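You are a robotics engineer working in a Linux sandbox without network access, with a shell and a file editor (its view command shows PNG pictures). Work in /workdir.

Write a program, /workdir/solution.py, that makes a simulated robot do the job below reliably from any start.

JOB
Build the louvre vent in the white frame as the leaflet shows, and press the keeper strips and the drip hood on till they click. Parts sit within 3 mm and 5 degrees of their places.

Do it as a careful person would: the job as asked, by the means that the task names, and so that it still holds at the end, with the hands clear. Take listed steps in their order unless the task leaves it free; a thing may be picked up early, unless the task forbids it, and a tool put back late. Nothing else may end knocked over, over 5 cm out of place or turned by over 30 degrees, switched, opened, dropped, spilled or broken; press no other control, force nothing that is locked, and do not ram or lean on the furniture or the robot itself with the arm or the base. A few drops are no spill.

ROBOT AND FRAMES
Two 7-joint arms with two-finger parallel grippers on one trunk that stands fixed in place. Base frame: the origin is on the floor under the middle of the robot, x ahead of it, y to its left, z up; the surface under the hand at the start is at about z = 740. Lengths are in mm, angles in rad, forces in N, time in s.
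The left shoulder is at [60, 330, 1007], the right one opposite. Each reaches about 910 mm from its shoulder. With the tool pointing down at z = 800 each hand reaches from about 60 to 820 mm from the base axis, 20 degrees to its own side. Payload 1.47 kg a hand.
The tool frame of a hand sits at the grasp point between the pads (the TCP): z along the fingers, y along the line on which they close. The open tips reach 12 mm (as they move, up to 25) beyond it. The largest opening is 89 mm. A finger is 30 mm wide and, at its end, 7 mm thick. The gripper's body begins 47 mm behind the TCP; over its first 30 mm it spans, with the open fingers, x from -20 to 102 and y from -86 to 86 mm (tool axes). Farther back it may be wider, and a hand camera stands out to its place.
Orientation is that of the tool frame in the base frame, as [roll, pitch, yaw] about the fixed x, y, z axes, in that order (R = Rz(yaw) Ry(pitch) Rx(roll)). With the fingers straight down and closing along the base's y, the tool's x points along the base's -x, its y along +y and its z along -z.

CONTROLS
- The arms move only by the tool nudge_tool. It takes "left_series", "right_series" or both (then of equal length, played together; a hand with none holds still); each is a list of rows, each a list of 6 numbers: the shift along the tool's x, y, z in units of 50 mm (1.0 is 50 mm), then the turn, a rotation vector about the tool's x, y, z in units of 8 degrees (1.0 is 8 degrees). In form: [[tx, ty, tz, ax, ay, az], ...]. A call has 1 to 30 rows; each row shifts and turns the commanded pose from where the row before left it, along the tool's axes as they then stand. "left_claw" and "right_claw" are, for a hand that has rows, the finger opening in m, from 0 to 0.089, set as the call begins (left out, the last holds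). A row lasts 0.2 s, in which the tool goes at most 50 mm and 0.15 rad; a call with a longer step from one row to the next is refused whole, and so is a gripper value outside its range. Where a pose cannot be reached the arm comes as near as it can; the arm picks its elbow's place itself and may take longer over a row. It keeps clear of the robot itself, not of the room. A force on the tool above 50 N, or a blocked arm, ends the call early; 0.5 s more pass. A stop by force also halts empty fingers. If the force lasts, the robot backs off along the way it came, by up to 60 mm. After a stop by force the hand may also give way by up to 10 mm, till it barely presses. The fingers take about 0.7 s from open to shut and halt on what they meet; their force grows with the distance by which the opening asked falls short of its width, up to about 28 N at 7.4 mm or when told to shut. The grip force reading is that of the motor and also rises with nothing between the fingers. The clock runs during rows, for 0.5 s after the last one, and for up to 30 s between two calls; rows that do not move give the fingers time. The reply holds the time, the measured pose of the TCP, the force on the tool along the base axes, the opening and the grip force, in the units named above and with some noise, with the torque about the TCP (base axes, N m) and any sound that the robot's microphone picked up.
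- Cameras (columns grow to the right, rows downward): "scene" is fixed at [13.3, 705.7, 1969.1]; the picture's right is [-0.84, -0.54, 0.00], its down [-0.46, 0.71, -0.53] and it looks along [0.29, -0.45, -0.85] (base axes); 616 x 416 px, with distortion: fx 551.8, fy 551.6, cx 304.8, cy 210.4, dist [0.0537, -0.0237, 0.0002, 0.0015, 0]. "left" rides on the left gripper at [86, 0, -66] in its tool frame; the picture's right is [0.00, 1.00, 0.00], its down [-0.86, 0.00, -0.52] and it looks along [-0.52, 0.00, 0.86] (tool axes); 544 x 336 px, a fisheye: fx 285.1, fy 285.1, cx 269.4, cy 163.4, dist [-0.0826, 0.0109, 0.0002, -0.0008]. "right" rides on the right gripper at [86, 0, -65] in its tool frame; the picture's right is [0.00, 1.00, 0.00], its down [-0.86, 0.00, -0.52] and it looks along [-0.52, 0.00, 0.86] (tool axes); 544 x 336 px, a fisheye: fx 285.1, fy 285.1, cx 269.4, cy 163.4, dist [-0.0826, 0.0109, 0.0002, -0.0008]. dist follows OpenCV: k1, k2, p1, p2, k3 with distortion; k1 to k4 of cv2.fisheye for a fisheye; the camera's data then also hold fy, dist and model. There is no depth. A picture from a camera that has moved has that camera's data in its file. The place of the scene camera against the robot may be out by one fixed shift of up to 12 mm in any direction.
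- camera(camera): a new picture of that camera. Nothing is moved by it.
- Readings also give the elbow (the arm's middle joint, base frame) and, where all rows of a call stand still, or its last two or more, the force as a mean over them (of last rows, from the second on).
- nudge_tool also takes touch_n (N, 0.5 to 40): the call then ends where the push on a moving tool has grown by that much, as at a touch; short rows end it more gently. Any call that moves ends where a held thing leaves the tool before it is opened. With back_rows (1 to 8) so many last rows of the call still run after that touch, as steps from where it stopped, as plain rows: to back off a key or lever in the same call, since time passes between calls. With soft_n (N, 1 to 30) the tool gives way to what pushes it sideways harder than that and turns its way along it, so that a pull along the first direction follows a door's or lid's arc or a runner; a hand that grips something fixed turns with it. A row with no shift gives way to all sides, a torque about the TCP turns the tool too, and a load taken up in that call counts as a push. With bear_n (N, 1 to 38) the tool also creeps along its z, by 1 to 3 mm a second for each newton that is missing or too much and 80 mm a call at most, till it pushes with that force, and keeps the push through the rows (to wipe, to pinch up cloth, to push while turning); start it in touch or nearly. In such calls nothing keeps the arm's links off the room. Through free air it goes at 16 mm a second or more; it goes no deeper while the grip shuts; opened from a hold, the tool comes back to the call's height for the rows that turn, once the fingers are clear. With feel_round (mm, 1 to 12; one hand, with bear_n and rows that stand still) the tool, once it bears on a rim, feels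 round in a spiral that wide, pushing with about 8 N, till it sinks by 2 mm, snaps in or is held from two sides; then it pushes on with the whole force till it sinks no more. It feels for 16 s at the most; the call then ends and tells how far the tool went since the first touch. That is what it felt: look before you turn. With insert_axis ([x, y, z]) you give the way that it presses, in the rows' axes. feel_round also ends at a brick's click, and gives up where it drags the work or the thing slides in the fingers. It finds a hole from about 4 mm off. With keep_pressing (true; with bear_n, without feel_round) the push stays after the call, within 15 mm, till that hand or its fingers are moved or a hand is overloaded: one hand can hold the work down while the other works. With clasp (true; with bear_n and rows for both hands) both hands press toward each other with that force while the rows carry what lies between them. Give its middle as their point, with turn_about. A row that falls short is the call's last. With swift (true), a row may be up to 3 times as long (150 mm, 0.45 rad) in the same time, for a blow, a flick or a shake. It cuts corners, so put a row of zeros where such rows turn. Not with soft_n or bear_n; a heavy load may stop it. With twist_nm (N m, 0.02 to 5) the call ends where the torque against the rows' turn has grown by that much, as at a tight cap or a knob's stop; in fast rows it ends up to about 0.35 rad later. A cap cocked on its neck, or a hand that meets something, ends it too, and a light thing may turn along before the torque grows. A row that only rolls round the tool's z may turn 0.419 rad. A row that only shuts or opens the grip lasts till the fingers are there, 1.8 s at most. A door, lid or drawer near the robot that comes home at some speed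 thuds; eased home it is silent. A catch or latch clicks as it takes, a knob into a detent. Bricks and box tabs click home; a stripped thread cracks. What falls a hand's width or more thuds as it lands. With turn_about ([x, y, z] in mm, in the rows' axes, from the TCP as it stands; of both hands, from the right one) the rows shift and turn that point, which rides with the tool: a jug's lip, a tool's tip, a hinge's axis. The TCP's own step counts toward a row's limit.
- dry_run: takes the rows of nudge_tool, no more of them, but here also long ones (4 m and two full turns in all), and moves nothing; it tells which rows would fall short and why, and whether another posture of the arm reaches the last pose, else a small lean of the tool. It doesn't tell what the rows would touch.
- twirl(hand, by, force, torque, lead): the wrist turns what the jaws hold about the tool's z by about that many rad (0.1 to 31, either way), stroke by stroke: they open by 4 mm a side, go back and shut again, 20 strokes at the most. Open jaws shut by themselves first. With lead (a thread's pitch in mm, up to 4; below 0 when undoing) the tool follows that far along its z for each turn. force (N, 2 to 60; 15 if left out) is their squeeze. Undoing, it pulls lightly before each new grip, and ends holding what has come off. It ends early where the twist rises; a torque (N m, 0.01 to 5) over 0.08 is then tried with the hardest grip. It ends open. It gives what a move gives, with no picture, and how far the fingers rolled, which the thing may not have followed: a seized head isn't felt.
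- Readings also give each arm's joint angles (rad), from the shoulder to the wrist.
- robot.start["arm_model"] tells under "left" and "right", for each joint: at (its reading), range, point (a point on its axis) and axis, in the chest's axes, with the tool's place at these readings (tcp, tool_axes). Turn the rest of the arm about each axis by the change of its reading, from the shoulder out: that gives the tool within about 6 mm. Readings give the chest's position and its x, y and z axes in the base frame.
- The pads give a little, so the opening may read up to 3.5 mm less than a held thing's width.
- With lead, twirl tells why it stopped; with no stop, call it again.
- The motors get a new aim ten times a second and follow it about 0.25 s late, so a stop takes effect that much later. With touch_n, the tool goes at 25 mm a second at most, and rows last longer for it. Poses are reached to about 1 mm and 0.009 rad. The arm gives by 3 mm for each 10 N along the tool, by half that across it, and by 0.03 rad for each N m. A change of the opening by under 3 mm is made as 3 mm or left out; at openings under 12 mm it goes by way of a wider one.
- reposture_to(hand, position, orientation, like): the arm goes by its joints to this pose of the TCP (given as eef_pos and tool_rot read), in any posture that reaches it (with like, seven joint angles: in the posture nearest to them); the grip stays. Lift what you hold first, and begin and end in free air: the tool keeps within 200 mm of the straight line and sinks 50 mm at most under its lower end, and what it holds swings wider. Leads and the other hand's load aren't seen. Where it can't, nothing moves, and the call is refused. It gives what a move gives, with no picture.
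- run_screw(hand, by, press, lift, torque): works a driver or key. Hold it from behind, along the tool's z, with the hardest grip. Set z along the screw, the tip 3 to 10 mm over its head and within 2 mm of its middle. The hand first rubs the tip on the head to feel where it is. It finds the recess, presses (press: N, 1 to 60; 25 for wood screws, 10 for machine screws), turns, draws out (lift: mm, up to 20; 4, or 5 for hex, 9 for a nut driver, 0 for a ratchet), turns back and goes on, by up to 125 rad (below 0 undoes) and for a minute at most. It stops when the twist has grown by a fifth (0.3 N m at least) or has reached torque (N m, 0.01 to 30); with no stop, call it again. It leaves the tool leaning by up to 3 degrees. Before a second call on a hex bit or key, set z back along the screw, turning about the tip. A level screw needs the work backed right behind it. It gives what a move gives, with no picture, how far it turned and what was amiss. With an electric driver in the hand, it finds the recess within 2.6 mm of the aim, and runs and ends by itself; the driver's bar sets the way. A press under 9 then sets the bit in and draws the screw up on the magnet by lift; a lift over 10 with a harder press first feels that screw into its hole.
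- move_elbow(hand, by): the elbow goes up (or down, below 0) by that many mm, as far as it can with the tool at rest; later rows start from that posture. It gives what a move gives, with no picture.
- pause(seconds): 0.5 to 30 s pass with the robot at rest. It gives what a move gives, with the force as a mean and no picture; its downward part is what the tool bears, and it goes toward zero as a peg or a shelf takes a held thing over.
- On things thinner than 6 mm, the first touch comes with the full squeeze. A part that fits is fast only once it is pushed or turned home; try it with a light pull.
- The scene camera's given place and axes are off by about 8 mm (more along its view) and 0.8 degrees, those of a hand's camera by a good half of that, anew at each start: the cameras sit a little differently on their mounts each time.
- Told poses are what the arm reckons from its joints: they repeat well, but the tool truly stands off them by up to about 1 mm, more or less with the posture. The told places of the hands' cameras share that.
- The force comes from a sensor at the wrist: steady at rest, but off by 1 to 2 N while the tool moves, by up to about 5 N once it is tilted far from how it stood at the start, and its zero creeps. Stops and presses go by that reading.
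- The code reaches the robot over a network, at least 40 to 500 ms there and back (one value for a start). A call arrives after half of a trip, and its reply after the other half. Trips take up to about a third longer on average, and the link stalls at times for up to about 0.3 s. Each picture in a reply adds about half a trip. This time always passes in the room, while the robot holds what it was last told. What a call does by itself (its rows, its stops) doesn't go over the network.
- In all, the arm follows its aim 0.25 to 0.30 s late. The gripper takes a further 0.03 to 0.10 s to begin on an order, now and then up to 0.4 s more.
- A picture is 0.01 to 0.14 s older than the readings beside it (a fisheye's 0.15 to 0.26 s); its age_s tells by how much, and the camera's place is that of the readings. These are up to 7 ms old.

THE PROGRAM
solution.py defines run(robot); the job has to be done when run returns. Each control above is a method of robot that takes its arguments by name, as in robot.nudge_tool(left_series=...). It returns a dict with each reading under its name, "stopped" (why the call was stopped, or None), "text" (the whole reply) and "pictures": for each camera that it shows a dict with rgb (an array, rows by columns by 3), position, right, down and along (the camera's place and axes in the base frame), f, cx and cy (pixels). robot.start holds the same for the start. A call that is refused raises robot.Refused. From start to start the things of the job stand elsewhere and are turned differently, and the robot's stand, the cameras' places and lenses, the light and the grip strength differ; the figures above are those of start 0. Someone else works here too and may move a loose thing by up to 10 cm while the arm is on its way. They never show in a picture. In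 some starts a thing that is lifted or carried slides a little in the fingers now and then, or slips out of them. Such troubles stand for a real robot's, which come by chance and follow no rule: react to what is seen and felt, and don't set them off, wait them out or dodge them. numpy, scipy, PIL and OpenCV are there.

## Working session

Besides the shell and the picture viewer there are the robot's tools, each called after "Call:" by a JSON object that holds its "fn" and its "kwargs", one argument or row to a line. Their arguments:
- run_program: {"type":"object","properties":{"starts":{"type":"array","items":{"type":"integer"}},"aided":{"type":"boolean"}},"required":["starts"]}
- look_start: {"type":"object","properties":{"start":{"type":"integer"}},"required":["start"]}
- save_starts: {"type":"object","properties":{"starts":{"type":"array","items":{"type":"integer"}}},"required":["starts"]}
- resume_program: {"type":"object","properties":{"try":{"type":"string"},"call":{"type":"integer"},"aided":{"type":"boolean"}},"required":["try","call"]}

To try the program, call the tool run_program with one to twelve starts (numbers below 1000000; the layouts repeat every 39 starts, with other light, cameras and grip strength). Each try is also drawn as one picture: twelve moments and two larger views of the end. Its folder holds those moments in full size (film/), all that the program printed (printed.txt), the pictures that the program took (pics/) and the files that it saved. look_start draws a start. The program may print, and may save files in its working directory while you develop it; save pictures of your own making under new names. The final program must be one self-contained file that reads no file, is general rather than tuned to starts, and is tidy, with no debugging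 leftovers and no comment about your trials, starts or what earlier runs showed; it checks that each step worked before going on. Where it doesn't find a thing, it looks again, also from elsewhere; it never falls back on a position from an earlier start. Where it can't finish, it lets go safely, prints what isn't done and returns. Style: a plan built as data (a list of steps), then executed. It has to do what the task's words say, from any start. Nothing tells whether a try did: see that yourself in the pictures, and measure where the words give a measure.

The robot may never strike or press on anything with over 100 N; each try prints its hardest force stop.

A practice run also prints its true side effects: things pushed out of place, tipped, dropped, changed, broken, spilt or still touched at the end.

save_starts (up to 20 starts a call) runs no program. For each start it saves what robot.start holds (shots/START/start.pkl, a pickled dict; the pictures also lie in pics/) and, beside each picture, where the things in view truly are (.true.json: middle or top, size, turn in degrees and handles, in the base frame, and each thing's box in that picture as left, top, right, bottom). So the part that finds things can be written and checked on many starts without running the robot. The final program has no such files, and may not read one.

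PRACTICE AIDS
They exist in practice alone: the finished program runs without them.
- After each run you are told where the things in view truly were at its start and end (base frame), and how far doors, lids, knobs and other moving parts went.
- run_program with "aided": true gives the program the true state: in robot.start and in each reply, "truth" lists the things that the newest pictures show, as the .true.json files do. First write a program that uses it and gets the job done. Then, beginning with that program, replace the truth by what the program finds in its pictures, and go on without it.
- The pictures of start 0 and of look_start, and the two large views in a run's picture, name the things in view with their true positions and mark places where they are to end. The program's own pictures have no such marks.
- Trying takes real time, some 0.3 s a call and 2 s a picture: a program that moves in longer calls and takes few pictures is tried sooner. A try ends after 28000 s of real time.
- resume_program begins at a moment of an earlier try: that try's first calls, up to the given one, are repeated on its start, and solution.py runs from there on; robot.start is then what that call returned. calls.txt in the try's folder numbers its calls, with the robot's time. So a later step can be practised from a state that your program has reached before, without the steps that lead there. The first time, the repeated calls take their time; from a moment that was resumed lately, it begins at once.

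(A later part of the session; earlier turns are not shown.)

Call:
{"fn": "run_program", "kwargs": {
  "starts": [0,4,7,9,15,18,22,26,29,30,32,38],
  "aided": true
}}

```text
start 0: the program ran to its end; ended at 121 s after 57 calls; force stops 0; side effects: none; picture: runs/021_start0/film.png
truly, at the start (base frame, mm): insect screen middle [409.0, -259.0, 748.0], turned 4.0 degrees; black slat comb middle [431.0, -26.0, 767.0], turned -90.0 degrees; black slat comb middle [431.0, -78.0, 767.0], turned -90.0 degrees; louvre slat middle [331.0, 405.0, 764.0], turned -90.0 degrees; louvre slat middle [361.0, 405.0, 764.0], turned -90.0 degrees; louvre slat middle [391.0, 405.0, 764.0], turned -90.0 degrees; louvre slat middle [421.0, 405.0, 764.0], turned -90.0 degrees; louvre slat middle [451.0, 405.0, 764.0], turned -90.0 degrees; louvre slat middle [481.0, 405.0, 764.0], turned -90.0 degrees; louvre slat middle [511.0, 405.0, 764.0], turned -90.0 degrees; white keeper strip middle [583.0, 412.0, 746.0], turned 2.0 degrees; white keeper strip middle [633.0, 219.0, 746.0], turned 0.0 degrees; drip hood middle [711.0, -124.0, 747.0], turned -152.0 degrees; leaflet middle [782.0, 250.0, 873.0], turned -83.0 degrees; label middle [479.0, 665.0, 815.0], turned -90.0 degrees; label feeder middle [517.0, 665.0, 777.0], turned -90.0 degrees
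truly, at the end (base frame, mm): insect screen middle [409.0, -259.0, 748.0], turned 4.0 degrees; black slat comb middle [431.0, -26.0, 767.0], turned -90.0 degrees; black slat comb middle [431.0, -78.0, 767.0], turned -90.0 degrees; louvre slat middle [331.0, 405.0, 764.0], turned -90.0 degrees; louvre slat middle [361.0, 405.0, 764.0], turned -90.0 degrees; louvre slat middle [391.0, 405.0, 764.0], turned -90.0 degrees; louvre slat middle [421.0, 405.0, 764.0], turned -90.0 degrees; louvre slat middle [451.0, 405.0, 764.0], turned -90.0 degrees; louvre slat middle [481.0, 405.0, 764.0], turned -90.0 degrees; louvre slat middle [511.0, 405.0, 764.0], turned -90.0 degrees; white keeper strip middle [583.0, 412.0, 746.0], turned 2.0 degrees; white keeper strip middle [633.0, 219.0, 746.0], turned 0.0 degrees; drip hood middle [711.0, -124.0, 747.0], turned -152.0 degrees; label middle [479.0, 665.0, 815.0], turned -90.0 degrees; label feeder middle [517.0, 665.0, 777.0], turned -90.0 degrees; mailer right inner wall middle [421.0, 797.0, 741.0], turned to 0.0 degrees (shut 90.0, open 0.0)
truly, parts that move: mailer right inner wall turns from 90 (shut) to 0 (open) degrees: 0 at the start, 0 to 0 on the way, 0 at the end
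noik left [ 672.45  170.   1070.09]
noik right [ 672.45 -100.   1070.09]

start 4: the program ran to its end; ended at 129 s after 57 calls; force stops 0; side effects: none; picture: runs/021_start4/film.png
truly, at the start (base frame, mm): insect screen middle [453.0, -289.0, 748.0], turned -91.0 degrees; black slat comb middle [481.0, -126.0, 767.0], turned -90.0 degrees; black slat comb middle [344.0, 114.0, 763.0], turned -179.0 degrees; louvre slat middle [381.0, 305.0, 764.0], turned -90.0 degrees; louvre slat middle [411.0, 305.0, 764.0], turned -90.0 degrees; louvre slat middle [441.0, 305.0, 764.0], turned -90.0 degrees; louvre slat middle [471.0, 305.0, 764.0], turned -90.0 degrees; louvre slat middle [501.0, 305.0, 764.0], turned -90.0 degrees; louvre slat middle [531.0, 305.0, 764.0], turned -90.0 degrees; louvre slat middle [561.0, 305.0, 764.0], turned -90.0 degrees; white keeper strip middle [615.0, 315.0, 746.0], turned 4.0 degrees; white keeper strip middle [821.0, 305.0, 746.0], turned -144.0 degrees; drip hood middle [645.0, -194.0, 747.0], turned -91.0 degrees; label middle [529.0, 565.0, 815.0], turned -90.0 degrees; label feeder middle [567.0, 565.0, 777.0], turned -90.0 degrees; leaflet middle [843.0, -69.0, 873.0], turned -91.0 degrees
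truly, at the end (base frame, mm): insect screen middle [453.0, -289.0, 748.0], turned -91.0 degrees; black slat comb middle [481.0, -126.0, 767.0], turned -90.0 degrees; black slat comb middle [344.0, 114.0, 763.0], turned -179.0 degrees; louvre slat middle [381.0, 305.0, 764.0], turned -90.0 degrees; louvre slat middle [411.0, 305.0, 764.0], turned -90.0 degrees; louvre slat middle [441.0, 305.0, 764.0], turned -90.0 degrees; louvre slat middle [471.0, 305.0, 764.0], turned -90.0 degrees; louvre slat middle [501.0, 305.0, 764.0], turned -90.0 degrees; louvre slat middle [531.0, 305.0, 764.0], turned -90.0 degrees; louvre slat middle [561.0, 305.0, 764.0], turned -90.0 degrees; white keeper strip middle [615.0, 315.0, 746.0], turned 4.0 degrees; white keeper strip middle [821.0, 305.0, 746.0], turned -144.0 degrees; drip hood middle [645.0, -194.0, 747.0], turned -91.0 degrees; label middle [529.0, 565.0, 815.0], turned -90.0 degrees; mailer right inner wall middle [471.0, 697.0, 741.0], turned to 0.0 degrees (shut 90.0, open 0.0); label feeder middle [567.0, 565.0, 777.0], turned -90.0 degrees
truly, parts that move: mailer right inner wall turns from 90 (shut) to 0 (open) degrees: 0 at the start, 0 to 0 on the way, 0 at the end
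noik left [ 672.45  170.   1070.09]
noik right [ 672.45 -100.   1070.09]

start 7: the program ran to its end; ended at 111 s after 57 calls; force stops 0; side effects: none; picture: runs/021_start7/film.png
truly, at the start (base frame, mm): insect screen middle [677.0, -447.0, 748.0], turned 13.0 degrees; black slat comb middle [581.0, -176.0, 767.0], turned -90.0 degrees; black slat comb middle [581.0, -228.0, 767.0], turned -90.0 degrees; louvre slat middle [481.0, 255.0, 764.0], turned -90.0 degrees; louvre slat middle [511.0, 255.0, 764.0], turned -90.0 degrees; louvre slat middle [541.0, 255.0, 764.0], turned -90.0 degrees; louvre slat middle [571.0, 255.0, 764.0], turned -90.0 degrees; louvre slat middle [601.0, 255.0, 764.0], turned -90.0 degrees; louvre slat middle [631.0, 255.0, 764.0], turned -90.0 degrees; louvre slat middle [661.0, 255.0, 764.0], turned -90.0 degrees; white keeper strip middle [716.0, 249.0, 746.0], turned -5.0 degrees; white keeper strip middle [869.0, 326.0, 746.0], turned 118.0 degrees; drip hood middle [867.0, -238.0, 747.0], turned 179.0 degrees
truly, at the end (base frame, mm): insect screen middle [677.0, -447.0, 748.0], turned 13.0 degrees; black slat comb middle [581.0, -176.0, 767.0], turned -90.0 degrees; black slat comb middle [581.0, -228.0, 767.0], turned -90.0 degrees; louvre slat middle [481.0, 255.0, 764.0], turned -90.0 degrees; louvre slat middle [511.0, 255.0, 764.0], turned -90.0 degrees; louvre slat middle [541.0, 255.0, 764.0], turned -90.0 degrees; louvre slat middle [571.0, 255.0, 764.0], turned -90.0 degrees; louvre slat middle [601.0, 255.0, 764.0], turned -90.0 degrees; louvre slat middle [631.0, 255.0, 764.0], turned -90.0 degrees; louvre slat middle [661.0, 255.0, 764.0], turned -90.0 degrees; white keeper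 strip middle [716.0, 249.0, 746.0], turned -5.0 degrees; white keeper strip middle [869.0, 326.0, 746.0], turned 118.0 degrees; drip hood middle [867.0, -238.0, 747.0], turned 179.0 degrees; mailer right front ear middle [487.0, 720.0, 741.0], turned to -0.0 degrees (shut 90.0, open 0.0); label middle [629.0, 515.0, 815.0], turned -90.0 degrees; mailer right inner wall middle [571.0, 647.0, 741.0], turned to 0.0 degrees (shut 90.0, open 0.0)
truly, parts that move: mailer right inner wall turns from 90 (shut) to 0 (open) degrees: 0 at the start, 0 to 0 on the way, 0 at the end; mailer right wall top turns from 90 (shut) to 0 (open) degrees: 0 at the start, 0 to 0 on the way, 0 at the end; mailer right front ear turns from 90 (shut) to 0 (open) degrees: -0 at the start, -0 to -0 on the way, -0 at the end
noik left [ 672.45  170.   1070.09]
noik right [ 672.45 -100.   1070.09]

start 9: the program ran to its end; ended at 111 s after 57 calls; force stops 0; side effects: none; picture: runs/021_start9/film.png
truly, at the start (base frame, mm): insect screen middle [487.0, -405.0, 748.0], turned -148.0 degrees; black slat comb middle [706.0, 92.0, 763.0], turned -177.0 degrees; black slat comb middle [481.0, -228.0, 767.0], turned -90.0 degrees; louvre slat middle [381.0, 255.0, 764.0], turned -90.0 degrees; louvre slat middle [411.0, 255.0, 764.0], turned -90.0 degrees; louvre slat middle [441.0, 255.0, 764.0], turned -90.0 degrees; louvre slat middle [471.0, 255.0, 764.0], turned -90.0 degrees; louvre slat middle [501.0, 255.0, 764.0], turned -90.0 degrees; louvre slat middle [531.0, 255.0, 764.0], turned -90.0 degrees; louvre slat middle [561.0, 255.0, 764.0], turned -90.0 degrees; white keeper strip middle [610.0, 272.0, 746.0], turned -6.0 degrees; white keeper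 strip middle [666.0, 329.0, 746.0], turned -179.0 degrees; drip hood middle [804.0, -321.0, 747.0], turned -141.0 degrees; label middle [529.0, 515.0, 815.0], turned -90.0 degrees
truly, at the end (base frame, mm): insect screen middle [487.0, -405.0, 748.0], turned -148.0 degrees; black slat comb middle [706.0, 92.0, 763.0], turned -177.0 degrees; black slat comb middle [481.0, -228.0, 767.0], turned -90.0 degrees; louvre slat middle [381.0, 255.0, 764.0], turned -90.0 degrees; louvre slat middle [411.0, 255.0, 764.0], turned -90.0 degrees; louvre slat middle [441.0, 255.0, 764.0], turned -90.0 degrees; louvre slat middle [471.0, 255.0, 764.0], turned -90.0 degrees; louvre slat middle [501.0, 255.0, 764.0], turned -90.0 degrees; louvre slat middle [531.0, 255.0, 764.0], turned -90.0 degrees; louvre slat middle [561.0, 255.0, 764.0], turned -90.0 degrees; white keeper strip middle [610.0, 272.0, 746.0], turned -6.0 degrees; white keeper strip middle [666.0, 329.0, 746.0], turned -179.0 degrees; drip hood middle [804.0, -321.0, 747.0], turned -141.0 degrees; label middle [529.0, 515.0, 815.0], turned -90.0 degrees; mailer right front ear middle [387.0, 720.0, 741.0], turned to -0.0 degrees (shut 90.0, open 0.0); mailer right inner wall middle [471.0, 647.0, 741.0], turned to 0.0 degrees (shut 90.0, open 0.0)
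truly, parts that move: mailer right inner wall turns from 90 (shut) to 0 (open) degrees: 0 at the start, 0 to 0 on the way, 0 at the end; mailer right wall top turns from 90 (shut) to 0 (open) degrees: 0 at the start, 0 to 0 on the way, 0 at the end; mailer right front ear turns from 90 (shut) to 0 (open) degrees: -0 at the start, -0 to -0 on the way, -0 at the end
noik left [ 672.45  170.   1070.09]
noik right [ 672.45 -100.   1070.09]

start 15: the program ran to its end; ended at 116 s after 57 calls; force stops 0; side effects: none; picture: runs/021_start15/film.png
truly, at the start (base frame, mm): insect screen middle [484.0, -300.0, 748.0], turned 55.0 degrees; black slat comb middle [481.0, -76.0, 767.0], turned -90.0 degrees; black slat comb middle [714.0, -83.0, 763.0], turned -92.0 degrees; louvre slat middle [381.0, 355.0, 764.0], turned -90.0 degrees; louvre slat middle [411.0, 355.0, 764.0], turned -90.0 degrees; louvre slat middle [441.0, 355.0, 764.0], turned -90.0 degrees; louvre slat middle [471.0, 355.0, 764.0], turned -90.0 degrees; louvre slat middle [501.0, 355.0, 764.0], turned -90.0 degrees; louvre slat middle [531.0, 355.0, 764.0], turned -90.0 degrees; louvre slat middle [561.0, 355.0, 764.0], turned -90.0 degrees; white keeper strip middle [643.0, 384.0, 746.0], turned 12.0 degrees; white keeper strip middle [710.0, 178.0, 746.0], turned 176.0 degrees; drip hood middle [864.0, -186.0, 747.0], turned 159.0 degrees
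truly, at the end (base frame, mm): insect screen middle [484.0, -300.0, 748.0], turned 55.0 degrees; black slat comb middle [481.0, -76.0, 767.0], turned -90.0 degrees; black slat comb middle [714.0, -83.0, 763.0], turned -92.0 degrees; louvre slat middle [381.0, 355.0, 764.0], turned -90.0 degrees; louvre slat middle [411.0, 355.0, 764.0], turned -90.0 degrees; louvre slat middle [441.0, 355.0, 764.0], turned -90.0 degrees; louvre slat middle [471.0, 355.0, 764.0], turned -90.0 degrees; louvre slat middle [501.0, 355.0, 764.0], turned -90.0 degrees; louvre slat middle [531.0, 355.0, 764.0], turned -90.0 degrees; louvre slat middle [561.0, 355.0, 764.0], turned -90.0 degrees; white keeper strip middle [643.0, 384.0, 746.0], turned 12.0 degrees; white keeper strip middle [710.0, 178.0, 746.0], turned 176.0 degrees; drip hood middle [864.0, -186.0, 747.0], turned 159.0 degrees; label middle [529.0, 615.0, 815.0], turned -90.0 degrees; label feeder middle [567.0, 615.0, 777.0], turned -90.0 degrees; mailer right inner wall middle [471.0, 747.0, 741.0], turned to 0.0 degrees (shut 90.0, open 0.0)
truly, parts that move: mailer right inner wall turns from 90 (shut) to 0 (open) degrees: 0 at the start, 0 to 0 on the way, 0 at the end
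noik left [ 672.45  170.   1070.09]
noik right [ 672.45 -100.   1070.09]

start 18: the program ran to its end; ended at 134 s after 57 calls; force stops 0; side effects: none; picture: runs/021_start18/film.png
truly, at the start (base frame, mm): insect screen middle [480.0, -329.0, 748.0], turned -179.0 degrees; black slat comb middle [639.0, -242.0, 763.0], turned 172.0 degrees; black slat comb middle [760.0, -132.0, 763.0], turned 6.0 degrees; louvre slat middle [431.0, 305.0, 764.0], turned -90.0 degrees; louvre slat middle [461.0, 305.0, 764.0], turned -90.0 degrees; louvre slat middle [491.0, 305.0, 764.0], turned -90.0 degrees; louvre slat middle [521.0, 305.0, 764.0], turned -90.0 degrees; louvre slat middle [551.0, 305.0, 764.0], turned -90.0 degrees; louvre slat middle [581.0, 305.0, 764.0], turned -90.0 degrees; louvre slat middle [611.0, 305.0, 764.0], turned -90.0 degrees; white keeper strip middle [802.0, 321.0, 746.0], turned -102.0 degrees; white keeper strip middle [753.0, 145.0, 746.0], turned -12.0 degrees; drip hood middle [706.0, -262.0, 747.0], turned -86.0 degrees; label middle [579.0, 565.0, 815.0], turned -90.0 degrees; label feeder middle [617.0, 565.0, 777.0], turned -90.0 degrees
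truly, at the end (base frame, mm): insect screen middle [480.0, -329.0, 748.0], turned -179.0 degrees; black slat comb middle [639.0, -242.0, 763.0], turned 172.0 degrees; black slat comb middle [760.0, -132.0, 763.0], turned 6.0 degrees; louvre slat middle [431.0, 305.0, 764.0], turned -90.0 degrees; louvre slat middle [461.0, 305.0, 764.0], turned -90.0 degrees; louvre slat middle [491.0, 305.0, 764.0], turned -90.0 degrees; louvre slat middle [521.0, 305.0, 764.0], turned -90.0 degrees; louvre slat middle [551.0, 305.0, 764.0], turned -90.0 degrees; louvre slat middle [581.0, 305.0, 764.0], turned -90.0 degrees; louvre slat middle [611.0, 305.0, 764.0], turned -90.0 degrees; white keeper strip middle [802.0, 321.0, 746.0], turned -102.0 degrees; white keeper strip middle [753.0, 145.0, 746.0], turned -12.0 degrees; drip hood middle [706.0, -262.0, 747.0], turned -86.0 degrees; label middle [579.0, 565.0, 815.0], turned -90.0 degrees; label feeder middle [617.0, 565.0, 777.0], turned -90.0 degrees
truly, parts that move: mailer right inner wall turns from 90 (shut) to 0 (open) degrees: 0 at the start, 0 to 0 on the way, 0 at the end; mailer right front ear turns from 90 (shut) to 0 (open) degrees: -0 at the start, -0 to -0 on the way, -0 at the end; mailer right wall top turns from 90 (shut) to 0 (open) degrees: 0 at the start, 0 to 0 on the way, 0 at the end
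noik left [ 672.45  170.   1070.09]
noik right [ 672.45 -100.   1070.09]

start 22: the program ran to its end; ended at 108 s after 57 calls; force stops 0; side effects: none; picture: runs/021_start22/film.png
truly, at the start (base frame, mm): insect screen middle [531.0, -286.0, 748.0], turned -119.0 degrees; black slat comb middle [531.0, -26.0, 767.0], turned -90.0 degrees; black slat comb middle [531.0, -78.0, 767.0], turned -90.0 degrees; louvre slat middle [431.0, 405.0, 764.0], turned -90.0 degrees; louvre slat middle [461.0, 405.0, 764.0], turned -90.0 degrees; louvre slat middle [491.0, 405.0, 764.0], turned -90.0 degrees; louvre slat middle [521.0, 405.0, 764.0], turned -90.0 degrees; louvre slat middle [551.0, 405.0, 764.0], turned -90.0 degrees; louvre slat middle [581.0, 405.0, 764.0], turned -90.0 degrees; louvre slat middle [611.0, 405.0, 764.0], turned -90.0 degrees; white keeper strip middle [386.0, 514.0, 746.0], turned -2.0 degrees; white keeper strip middle [722.0, 334.0, 746.0], turned -166.0 degrees; drip hood middle [756.0, 42.0, 747.0], turned 79.0 degrees
truly, at the end (base frame, mm): insect screen middle [531.0, -286.0, 748.0], turned -119.0 degrees; black slat comb middle [531.0, -26.0, 767.0], turned -90.0 degrees; black slat comb middle [531.0, -78.0, 767.0], turned -90.0 degrees; louvre slat middle [431.0, 405.0, 764.0], turned -90.0 degrees; louvre slat middle [461.0, 405.0, 764.0], turned -90.0 degrees; louvre slat middle [491.0, 405.0, 764.0], turned -90.0 degrees; louvre slat middle [521.0, 405.0, 764.0], turned -90.0 degrees; louvre slat middle [551.0, 405.0, 764.0], turned -90.0 degrees; louvre slat middle [581.0, 405.0, 764.0], turned -90.0 degrees; louvre slat middle [611.0, 405.0, 764.0], turned -90.0 degrees; white keeper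 strip middle [386.0, 514.0, 746.0], turned -2.0 degrees; white keeper strip middle [722.0, 334.0, 746.0], turned -166.0 degrees; drip hood middle [756.0, 42.0, 747.0], turned 79.0 degrees; label middle [579.0, 665.0, 815.0], turned -90.0 degrees
noik left [ 672.45  170.   1070.09]
noik right [ 672.45 -100.   1070.09]

start 26: the program ran to its end; ended at 115 s after 57 calls; force stops 0; side effects: none; picture: runs/021_start26/film.png
truly, at the start (base frame, mm): insect screen middle [450.0, -464.0, 748.0], turned 118.0 degrees; black slat comb middle [641.0, -220.0, 763.0], turned 0.0 degrees; black slat comb middle [431.0, -278.0, 767.0], turned -90.0 degrees; louvre slat middle [331.0, 205.0, 764.0], turned -90.0 degrees; louvre slat middle [361.0, 205.0, 764.0], turned -90.0 degrees; louvre slat middle [391.0, 205.0, 764.0], turned -90.0 degrees; louvre slat middle [421.0, 205.0, 764.0], turned -90.0 degrees; louvre slat middle [451.0, 205.0, 764.0], turned -90.0 degrees; louvre slat middle [481.0, 205.0, 764.0], turned -90.0 degrees; louvre slat middle [511.0, 205.0, 764.0], turned -90.0 degrees; white keeper strip middle [562.0, 199.0, 746.0], turned -8.0 degrees; white keeper strip middle [650.0, 93.0, 746.0], turned 175.0 degrees; drip hood middle [724.0, -384.0, 747.0], turned -14.0 degrees
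truly, at the end (base frame, mm): insect screen middle [450.0, -464.0, 748.0], turned 118.0 degrees; black slat comb middle [641.0, -220.0, 763.0], turned 0.0 degrees; black slat comb middle [431.0, -278.0, 767.0], turned -90.0 degrees; louvre slat middle [331.0, 205.0, 764.0], turned -90.0 degrees; louvre slat middle [361.0, 205.0, 764.0], turned -90.0 degrees; louvre slat middle [391.0, 205.0, 764.0], turned -90.0 degrees; louvre slat middle [421.0, 205.0, 764.0], turned -90.0 degrees; louvre slat middle [451.0, 205.0, 764.0], turned -90.0 degrees; louvre slat middle [481.0, 205.0, 764.0], turned -90.0 degrees; louvre slat middle [511.0, 205.0, 764.0], turned -90.0 degrees; white keeper strip middle [562.0, 199.0, 746.0], turned -8.0 degrees; white keeper strip middle [650.0, 93.0, 746.0], turned 175.0 degrees; drip hood middle [724.0, -384.0, 747.0], turned -14.0 degrees; label middle [479.0, 465.0, 815.0], turned -90.0 degrees; mailer right front ear middle [337.0, 670.0, 741.0], turned to -0.0 degrees (shut 90.0, open 0.0); mailer right inner wall middle [421.0, 597.0, 741.0], turned to 0.0 degrees (shut 90.0, open 0.0)
truly, parts that move: mailer right inner wall turns from 90 (shut) to 0 (open) degrees: 0 at the start, 0 to 0 on the way, 0 at the end; mailer right lid wing turns from 90 (shut) to 0 (open) degrees: 0 at the start, 0 to 0 on the way, 0 at the end; mailer right front ear turns from 90 (shut) to 0 (open) degrees: -0 at the start, -0 to -0 on the way, -0 at the end
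noik left [ 672.45  170.   1070.09]
noik right [ 672.45 -100.   1070.09]

start 29: the program ran to its end; ended at 110 s after 57 calls; force stops 0; side effects: none; picture: runs/021_start29/film.png
truly, at the start (base frame, mm): insect screen middle [724.0, -432.0, 748.0], turned -72.0 degrees; black slat comb middle [400.0, -44.0, 763.0], turned 168.0 degrees; black slat comb middle [460.0, -314.0, 763.0], turned 26.0 degrees; louvre slat middle [431.0, 205.0, 764.0], turned -90.0 degrees; louvre slat middle [461.0, 205.0, 764.0], turned -90.0 degrees; louvre slat middle [491.0, 205.0, 764.0], turned -90.0 degrees; louvre slat middle [521.0, 205.0, 764.0], turned -90.0 degrees; louvre slat middle [551.0, 205.0, 764.0], turned -90.0 degrees; louvre slat middle [581.0, 205.0, 764.0], turned -90.0 degrees; louvre slat middle [611.0, 205.0, 764.0], turned -90.0 degrees; white keeper strip middle [697.0, 227.0, 746.0], turned 18.0 degrees; white keeper strip middle [732.0, -10.0, 746.0], turned 178.0 degrees; drip hood middle [704.0, -227.0, 747.0], turned 60.0 degrees
truly, at the end (base frame, mm): insect screen middle [724.0, -432.0, 748.0], turned -72.0 degrees; black slat comb middle [400.0, -44.0, 763.0], turned 168.0 degrees; black slat comb middle [460.0, -314.0, 763.0], turned 26.0 degrees; louvre slat middle [431.0, 205.0, 764.0], turned -90.0 degrees; louvre slat middle [461.0, 205.0, 764.0], turned -90.0 degrees; louvre slat middle [491.0, 205.0, 764.0], turned -90.0 degrees; louvre slat middle [521.0, 205.0, 764.0], turned -90.0 degrees; louvre slat middle [551.0, 205.0, 764.0], turned -90.0 degrees; louvre slat middle [581.0, 205.0, 764.0], turned -90.0 degrees; louvre slat middle [611.0, 205.0, 764.0], turned -90.0 degrees; white keeper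 strip middle [697.0, 227.0, 746.0], turned 18.0 degrees; white keeper strip middle [732.0, -10.0, 746.0], turned 178.0 degrees; drip hood middle [704.0, -227.0, 747.0], turned 60.0 degrees; label middle [579.0, 465.0, 815.0], turned -90.0 degrees; mailer right inner wall middle [521.0, 597.0, 741.0], turned to 0.0 degrees (shut 90.0, open 0.0); mailer front wall middle [436.0, 800.0, 741.0], turned to 0.0 degrees (shut 90.0, open 0.0)
truly, parts that move: mailer right inner wall turns from 90 (shut) to 0 (open) degrees: 0 at the start, 0 to 0 on the way, 0 at the end; mailer right wall top turns from 90 (shut) to 0 (open) degrees: 0 at the start, 0 to 0 on the way, 0 at the end; mailer right front ear turns from 90 (shut) to 0 (open) degrees: -0 at the start, -0 to -0 on the way, -0 at the end; mailer front wall turns from 90 (shut) to 0 (open) degrees: 0 at the start, 0 to 0 on the way, 0 at the end
noik left [ 672.45  170.   1070.09]
noik right [ 672.45 -100.   1070.09]

start 30: the program ran to its end; ended at 107 s after 57 calls; force stops 0; side effects: none; picture: runs/021_start30/film.png
truly, at the start (base frame, mm): insect screen middle [556.0, -429.0, 748.0], turned 137.0 degrees; black slat comb middle [769.0, -168.0, 763.0], turned -6.0 degrees; black slat comb middle [581.0, -278.0, 767.0], turned -90.0 degrees; louvre slat middle [481.0, 205.0, 764.0], turned -90.0 degrees; louvre slat middle [511.0, 205.0, 764.0], turned -90.0 degrees; louvre slat middle [541.0, 205.0, 764.0], turned -90.0 degrees; louvre slat middle [571.0, 205.0, 764.0], turned -90.0 degrees; louvre slat middle [601.0, 205.0, 764.0], turned -90.0 degrees; louvre slat middle [631.0, 205.0, 764.0], turned -90.0 degrees; louvre slat middle [661.0, 205.0, 764.0], turned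 -90.0 degrees; white keeper strip middle [716.0, 261.0, 746.0], turned 4.0 degrees; white keeper strip middle [785.0, 207.0, 746.0], turned -2.0 degrees; drip hood middle [747.0, -384.0, 747.0], turned 109.0 degrees; mailer right front ear middle [487.0, 670.0, 741.0], turned to -0.0 degrees (shut 90.0, open 0.0); label middle [629.0, 465.0, 815.0], turned -90.0 degrees; mailer right inner wall middle [571.0, 597.0, 741.0], turned to 0.0 degrees (shut 90.0, open 0.0)
truly, at the end (base frame, mm): insect screen middle [556.0, -429.0, 748.0], turned 137.0 degrees; black slat comb middle [769.0, -168.0, 763.0], turned -6.0 degrees; black slat comb middle [581.0, -278.0, 767.0], turned -90.0 degrees; louvre slat middle [481.0, 205.0, 764.0], turned -90.0 degrees; louvre slat middle [511.0, 205.0, 764.0], turned -90.0 degrees; louvre slat middle [541.0, 205.0, 764.0], turned -90.0 degrees; louvre slat middle [571.0, 205.0, 764.0], turned -90.0 degrees; louvre slat middle [601.0, 205.0, 764.0], turned -90.0 degrees; louvre slat middle [631.0, 205.0, 764.0], turned -90.0 degrees; louvre slat middle [661.0, 205.0, 764.0], turned -90.0 degrees; white keeper strip middle [716.0, 261.0, 746.0], turned 4.0 degrees; white keeper strip middle [785.0, 207.0, 746.0], turned -2.0 degrees; drip hood middle [747.0, -384.0, 747.0], turned 109.0 degrees; label middle [629.0, 465.0, 815.0], turned -90.0 degrees
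truly, parts that move: mailer right front ear turns from 90 (shut) to 0 (open) degrees: -0 at the start, -0 to -0 on the way, -0 at the end; mailer right inner wall turns from 90 (shut) to 0 (open) degrees: 0 at the start, 0 to 0 on the way, 0 at the end
noik left [ 672.45  170.   1070.09]
noik right [ 672.45 -100.   1070.09]

start 32: the program ran to its end; ended at 94 s after 45 calls; force stops 0; side effects: none; picture: runs/021_start32/film.png
truly, at the start (base frame, mm): insect screen middle [593.0, -279.0, 748.0], turned 147.0 degrees; black slat comb middle [631.0, -26.0, 767.0], turned -90.0 degrees; black slat comb middle [631.0, -78.0, 767.0], turned -90.0 degrees; louvre slat middle [531.0, 405.0, 764.0], turned -90.0 degrees; louvre slat middle [561.0, 405.0, 764.0], turned -90.0 degrees; louvre slat middle [591.0, 405.0, 764.0], turned -90.0 degrees; louvre slat middle [621.0, 405.0, 764.0], turned -90.0 degrees; louvre slat middle [651.0, 405.0, 764.0], turned -90.0 degrees; louvre slat middle [681.0, 405.0, 764.0], turned -90.0 degrees; louvre slat middle [711.0, 405.0, 764.0], turned -90.0 degrees; white keeper strip middle [766.0, 430.0, 746.0], turned -4.0 degrees; white keeper strip middle [917.0, 471.0, 746.0], turned -84.0 degrees; drip hood middle [818.0, -29.0, 747.0], turned 75.0 degrees
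truly, at the end (base frame, mm): insect screen middle [593.0, -279.0, 748.0], turned 147.0 degrees; black slat comb middle [631.0, -26.0, 767.0], turned -90.0 degrees; black slat comb middle [631.0, -78.0, 767.0], turned -90.0 degrees; louvre slat middle [531.0, 405.0, 764.0], turned -90.0 degrees; louvre slat middle [561.0, 405.0, 764.0], turned -90.0 degrees; louvre slat middle [591.0, 405.0, 764.0], turned -90.0 degrees; louvre slat middle [621.0, 405.0, 764.0], turned -90.0 degrees; louvre slat middle [651.0, 405.0, 764.0], turned -90.0 degrees; louvre slat middle [681.0, 405.0, 764.0], turned -90.0 degrees; louvre slat middle [711.0, 405.0, 764.0], turned -90.0 degrees; white keeper strip middle [766.0, 430.0, 746.0], turned -4.0 degrees; white keeper strip middle [917.0, 471.0, 746.0], turned -84.0 degrees; drip hood middle [818.0, -29.0, 747.0], turned 75.0 degrees
noik left [ 672.45  170.   1070.09]
noik right [ 672.45 -100.   1070.09]
noik right [646.28 135.   969.76]
noik right [674.81  82.2  963.39]
noik right [639.65 160.85 967.33]
noik right [636.8  151.57 967.93]

start 38: the program ran to its end; ended at 93 s after 51 calls; force stops 0; side effects: none; picture: runs/021_start38/film.png
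truly, at the start (base frame, mm): insect screen middle [590.0, -326.0, 748.0], turned -175.0 degrees; black slat comb middle [631.0, -126.0, 767.0], turned -90.0 degrees; black slat comb middle [631.0, -178.0, 767.0], turned -90.0 degrees; louvre slat middle [531.0, 305.0, 764.0], turned -90.0 degrees; louvre slat middle [561.0, 305.0, 764.0], turned -90.0 degrees; louvre slat middle [591.0, 305.0, 764.0], turned -90.0 degrees; louvre slat middle [621.0, 305.0, 764.0], turned -90.0 degrees; louvre slat middle [651.0, 305.0, 764.0], turned -90.0 degrees; louvre slat middle [681.0, 305.0, 764.0], turned -90.0 degrees; louvre slat middle [711.0, 305.0, 764.0], turned -90.0 degrees; white keeper strip middle [766.0, 370.0, 746.0], turned -171.0 degrees; white keeper strip middle [891.0, 238.0, 746.0], turned 17.0 degrees; drip hood middle [738.0, -293.0, 747.0], turned 92.0 degrees; mailer right front ear middle [537.0, 770.0, 741.0], turned to -0.0 degrees (shut 90.0, open 0.0)
truly, at the end (base frame, mm): insect screen middle [590.0, -326.0, 748.0], turned -175.0 degrees; black slat comb middle [631.0, -126.0, 767.0], turned -90.0 degrees; black slat comb middle [631.0, -178.0, 767.0], turned -90.0 degrees; louvre slat middle [531.0, 305.0, 764.0], turned -90.0 degrees; louvre slat middle [561.0, 305.0, 764.0], turned -90.0 degrees; louvre slat middle [591.0, 305.0, 764.0], turned -90.0 degrees; louvre slat middle [621.0, 305.0, 764.0], turned -90.0 degrees; louvre slat middle [651.0, 305.0, 764.0], turned -90.0 degrees; louvre slat middle [681.0, 305.0, 764.0], turned -90.0 degrees; louvre slat middle [711.0, 305.0, 764.0], turned -90.0 degrees; white keeper strip middle [766.0, 370.0, 746.0], turned -171.0 degrees; white keeper strip middle [891.0, 238.0, 746.0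], turned 17.0 degrees; drip hood middle [738.0, -293.0, 747.0], turned 92.0 degrees
truly, parts that move: mailer right front ear turns from 90 (shut) to 0 (open) degrees: -0 at the start, -0 to -0 on the way, -0 at the end; mailer right inner wall turns from 90 (shut) to 0 (open) degrees: 0 at the start, 0 to 0 on the way, 0 at the end
noik left [ 672.45  170.   1070.09]
noik right [ 672.45 -100.   1070.09]
noik right [646.28  35.   969.76]
noik right [639.65  60.85 967.33]
```

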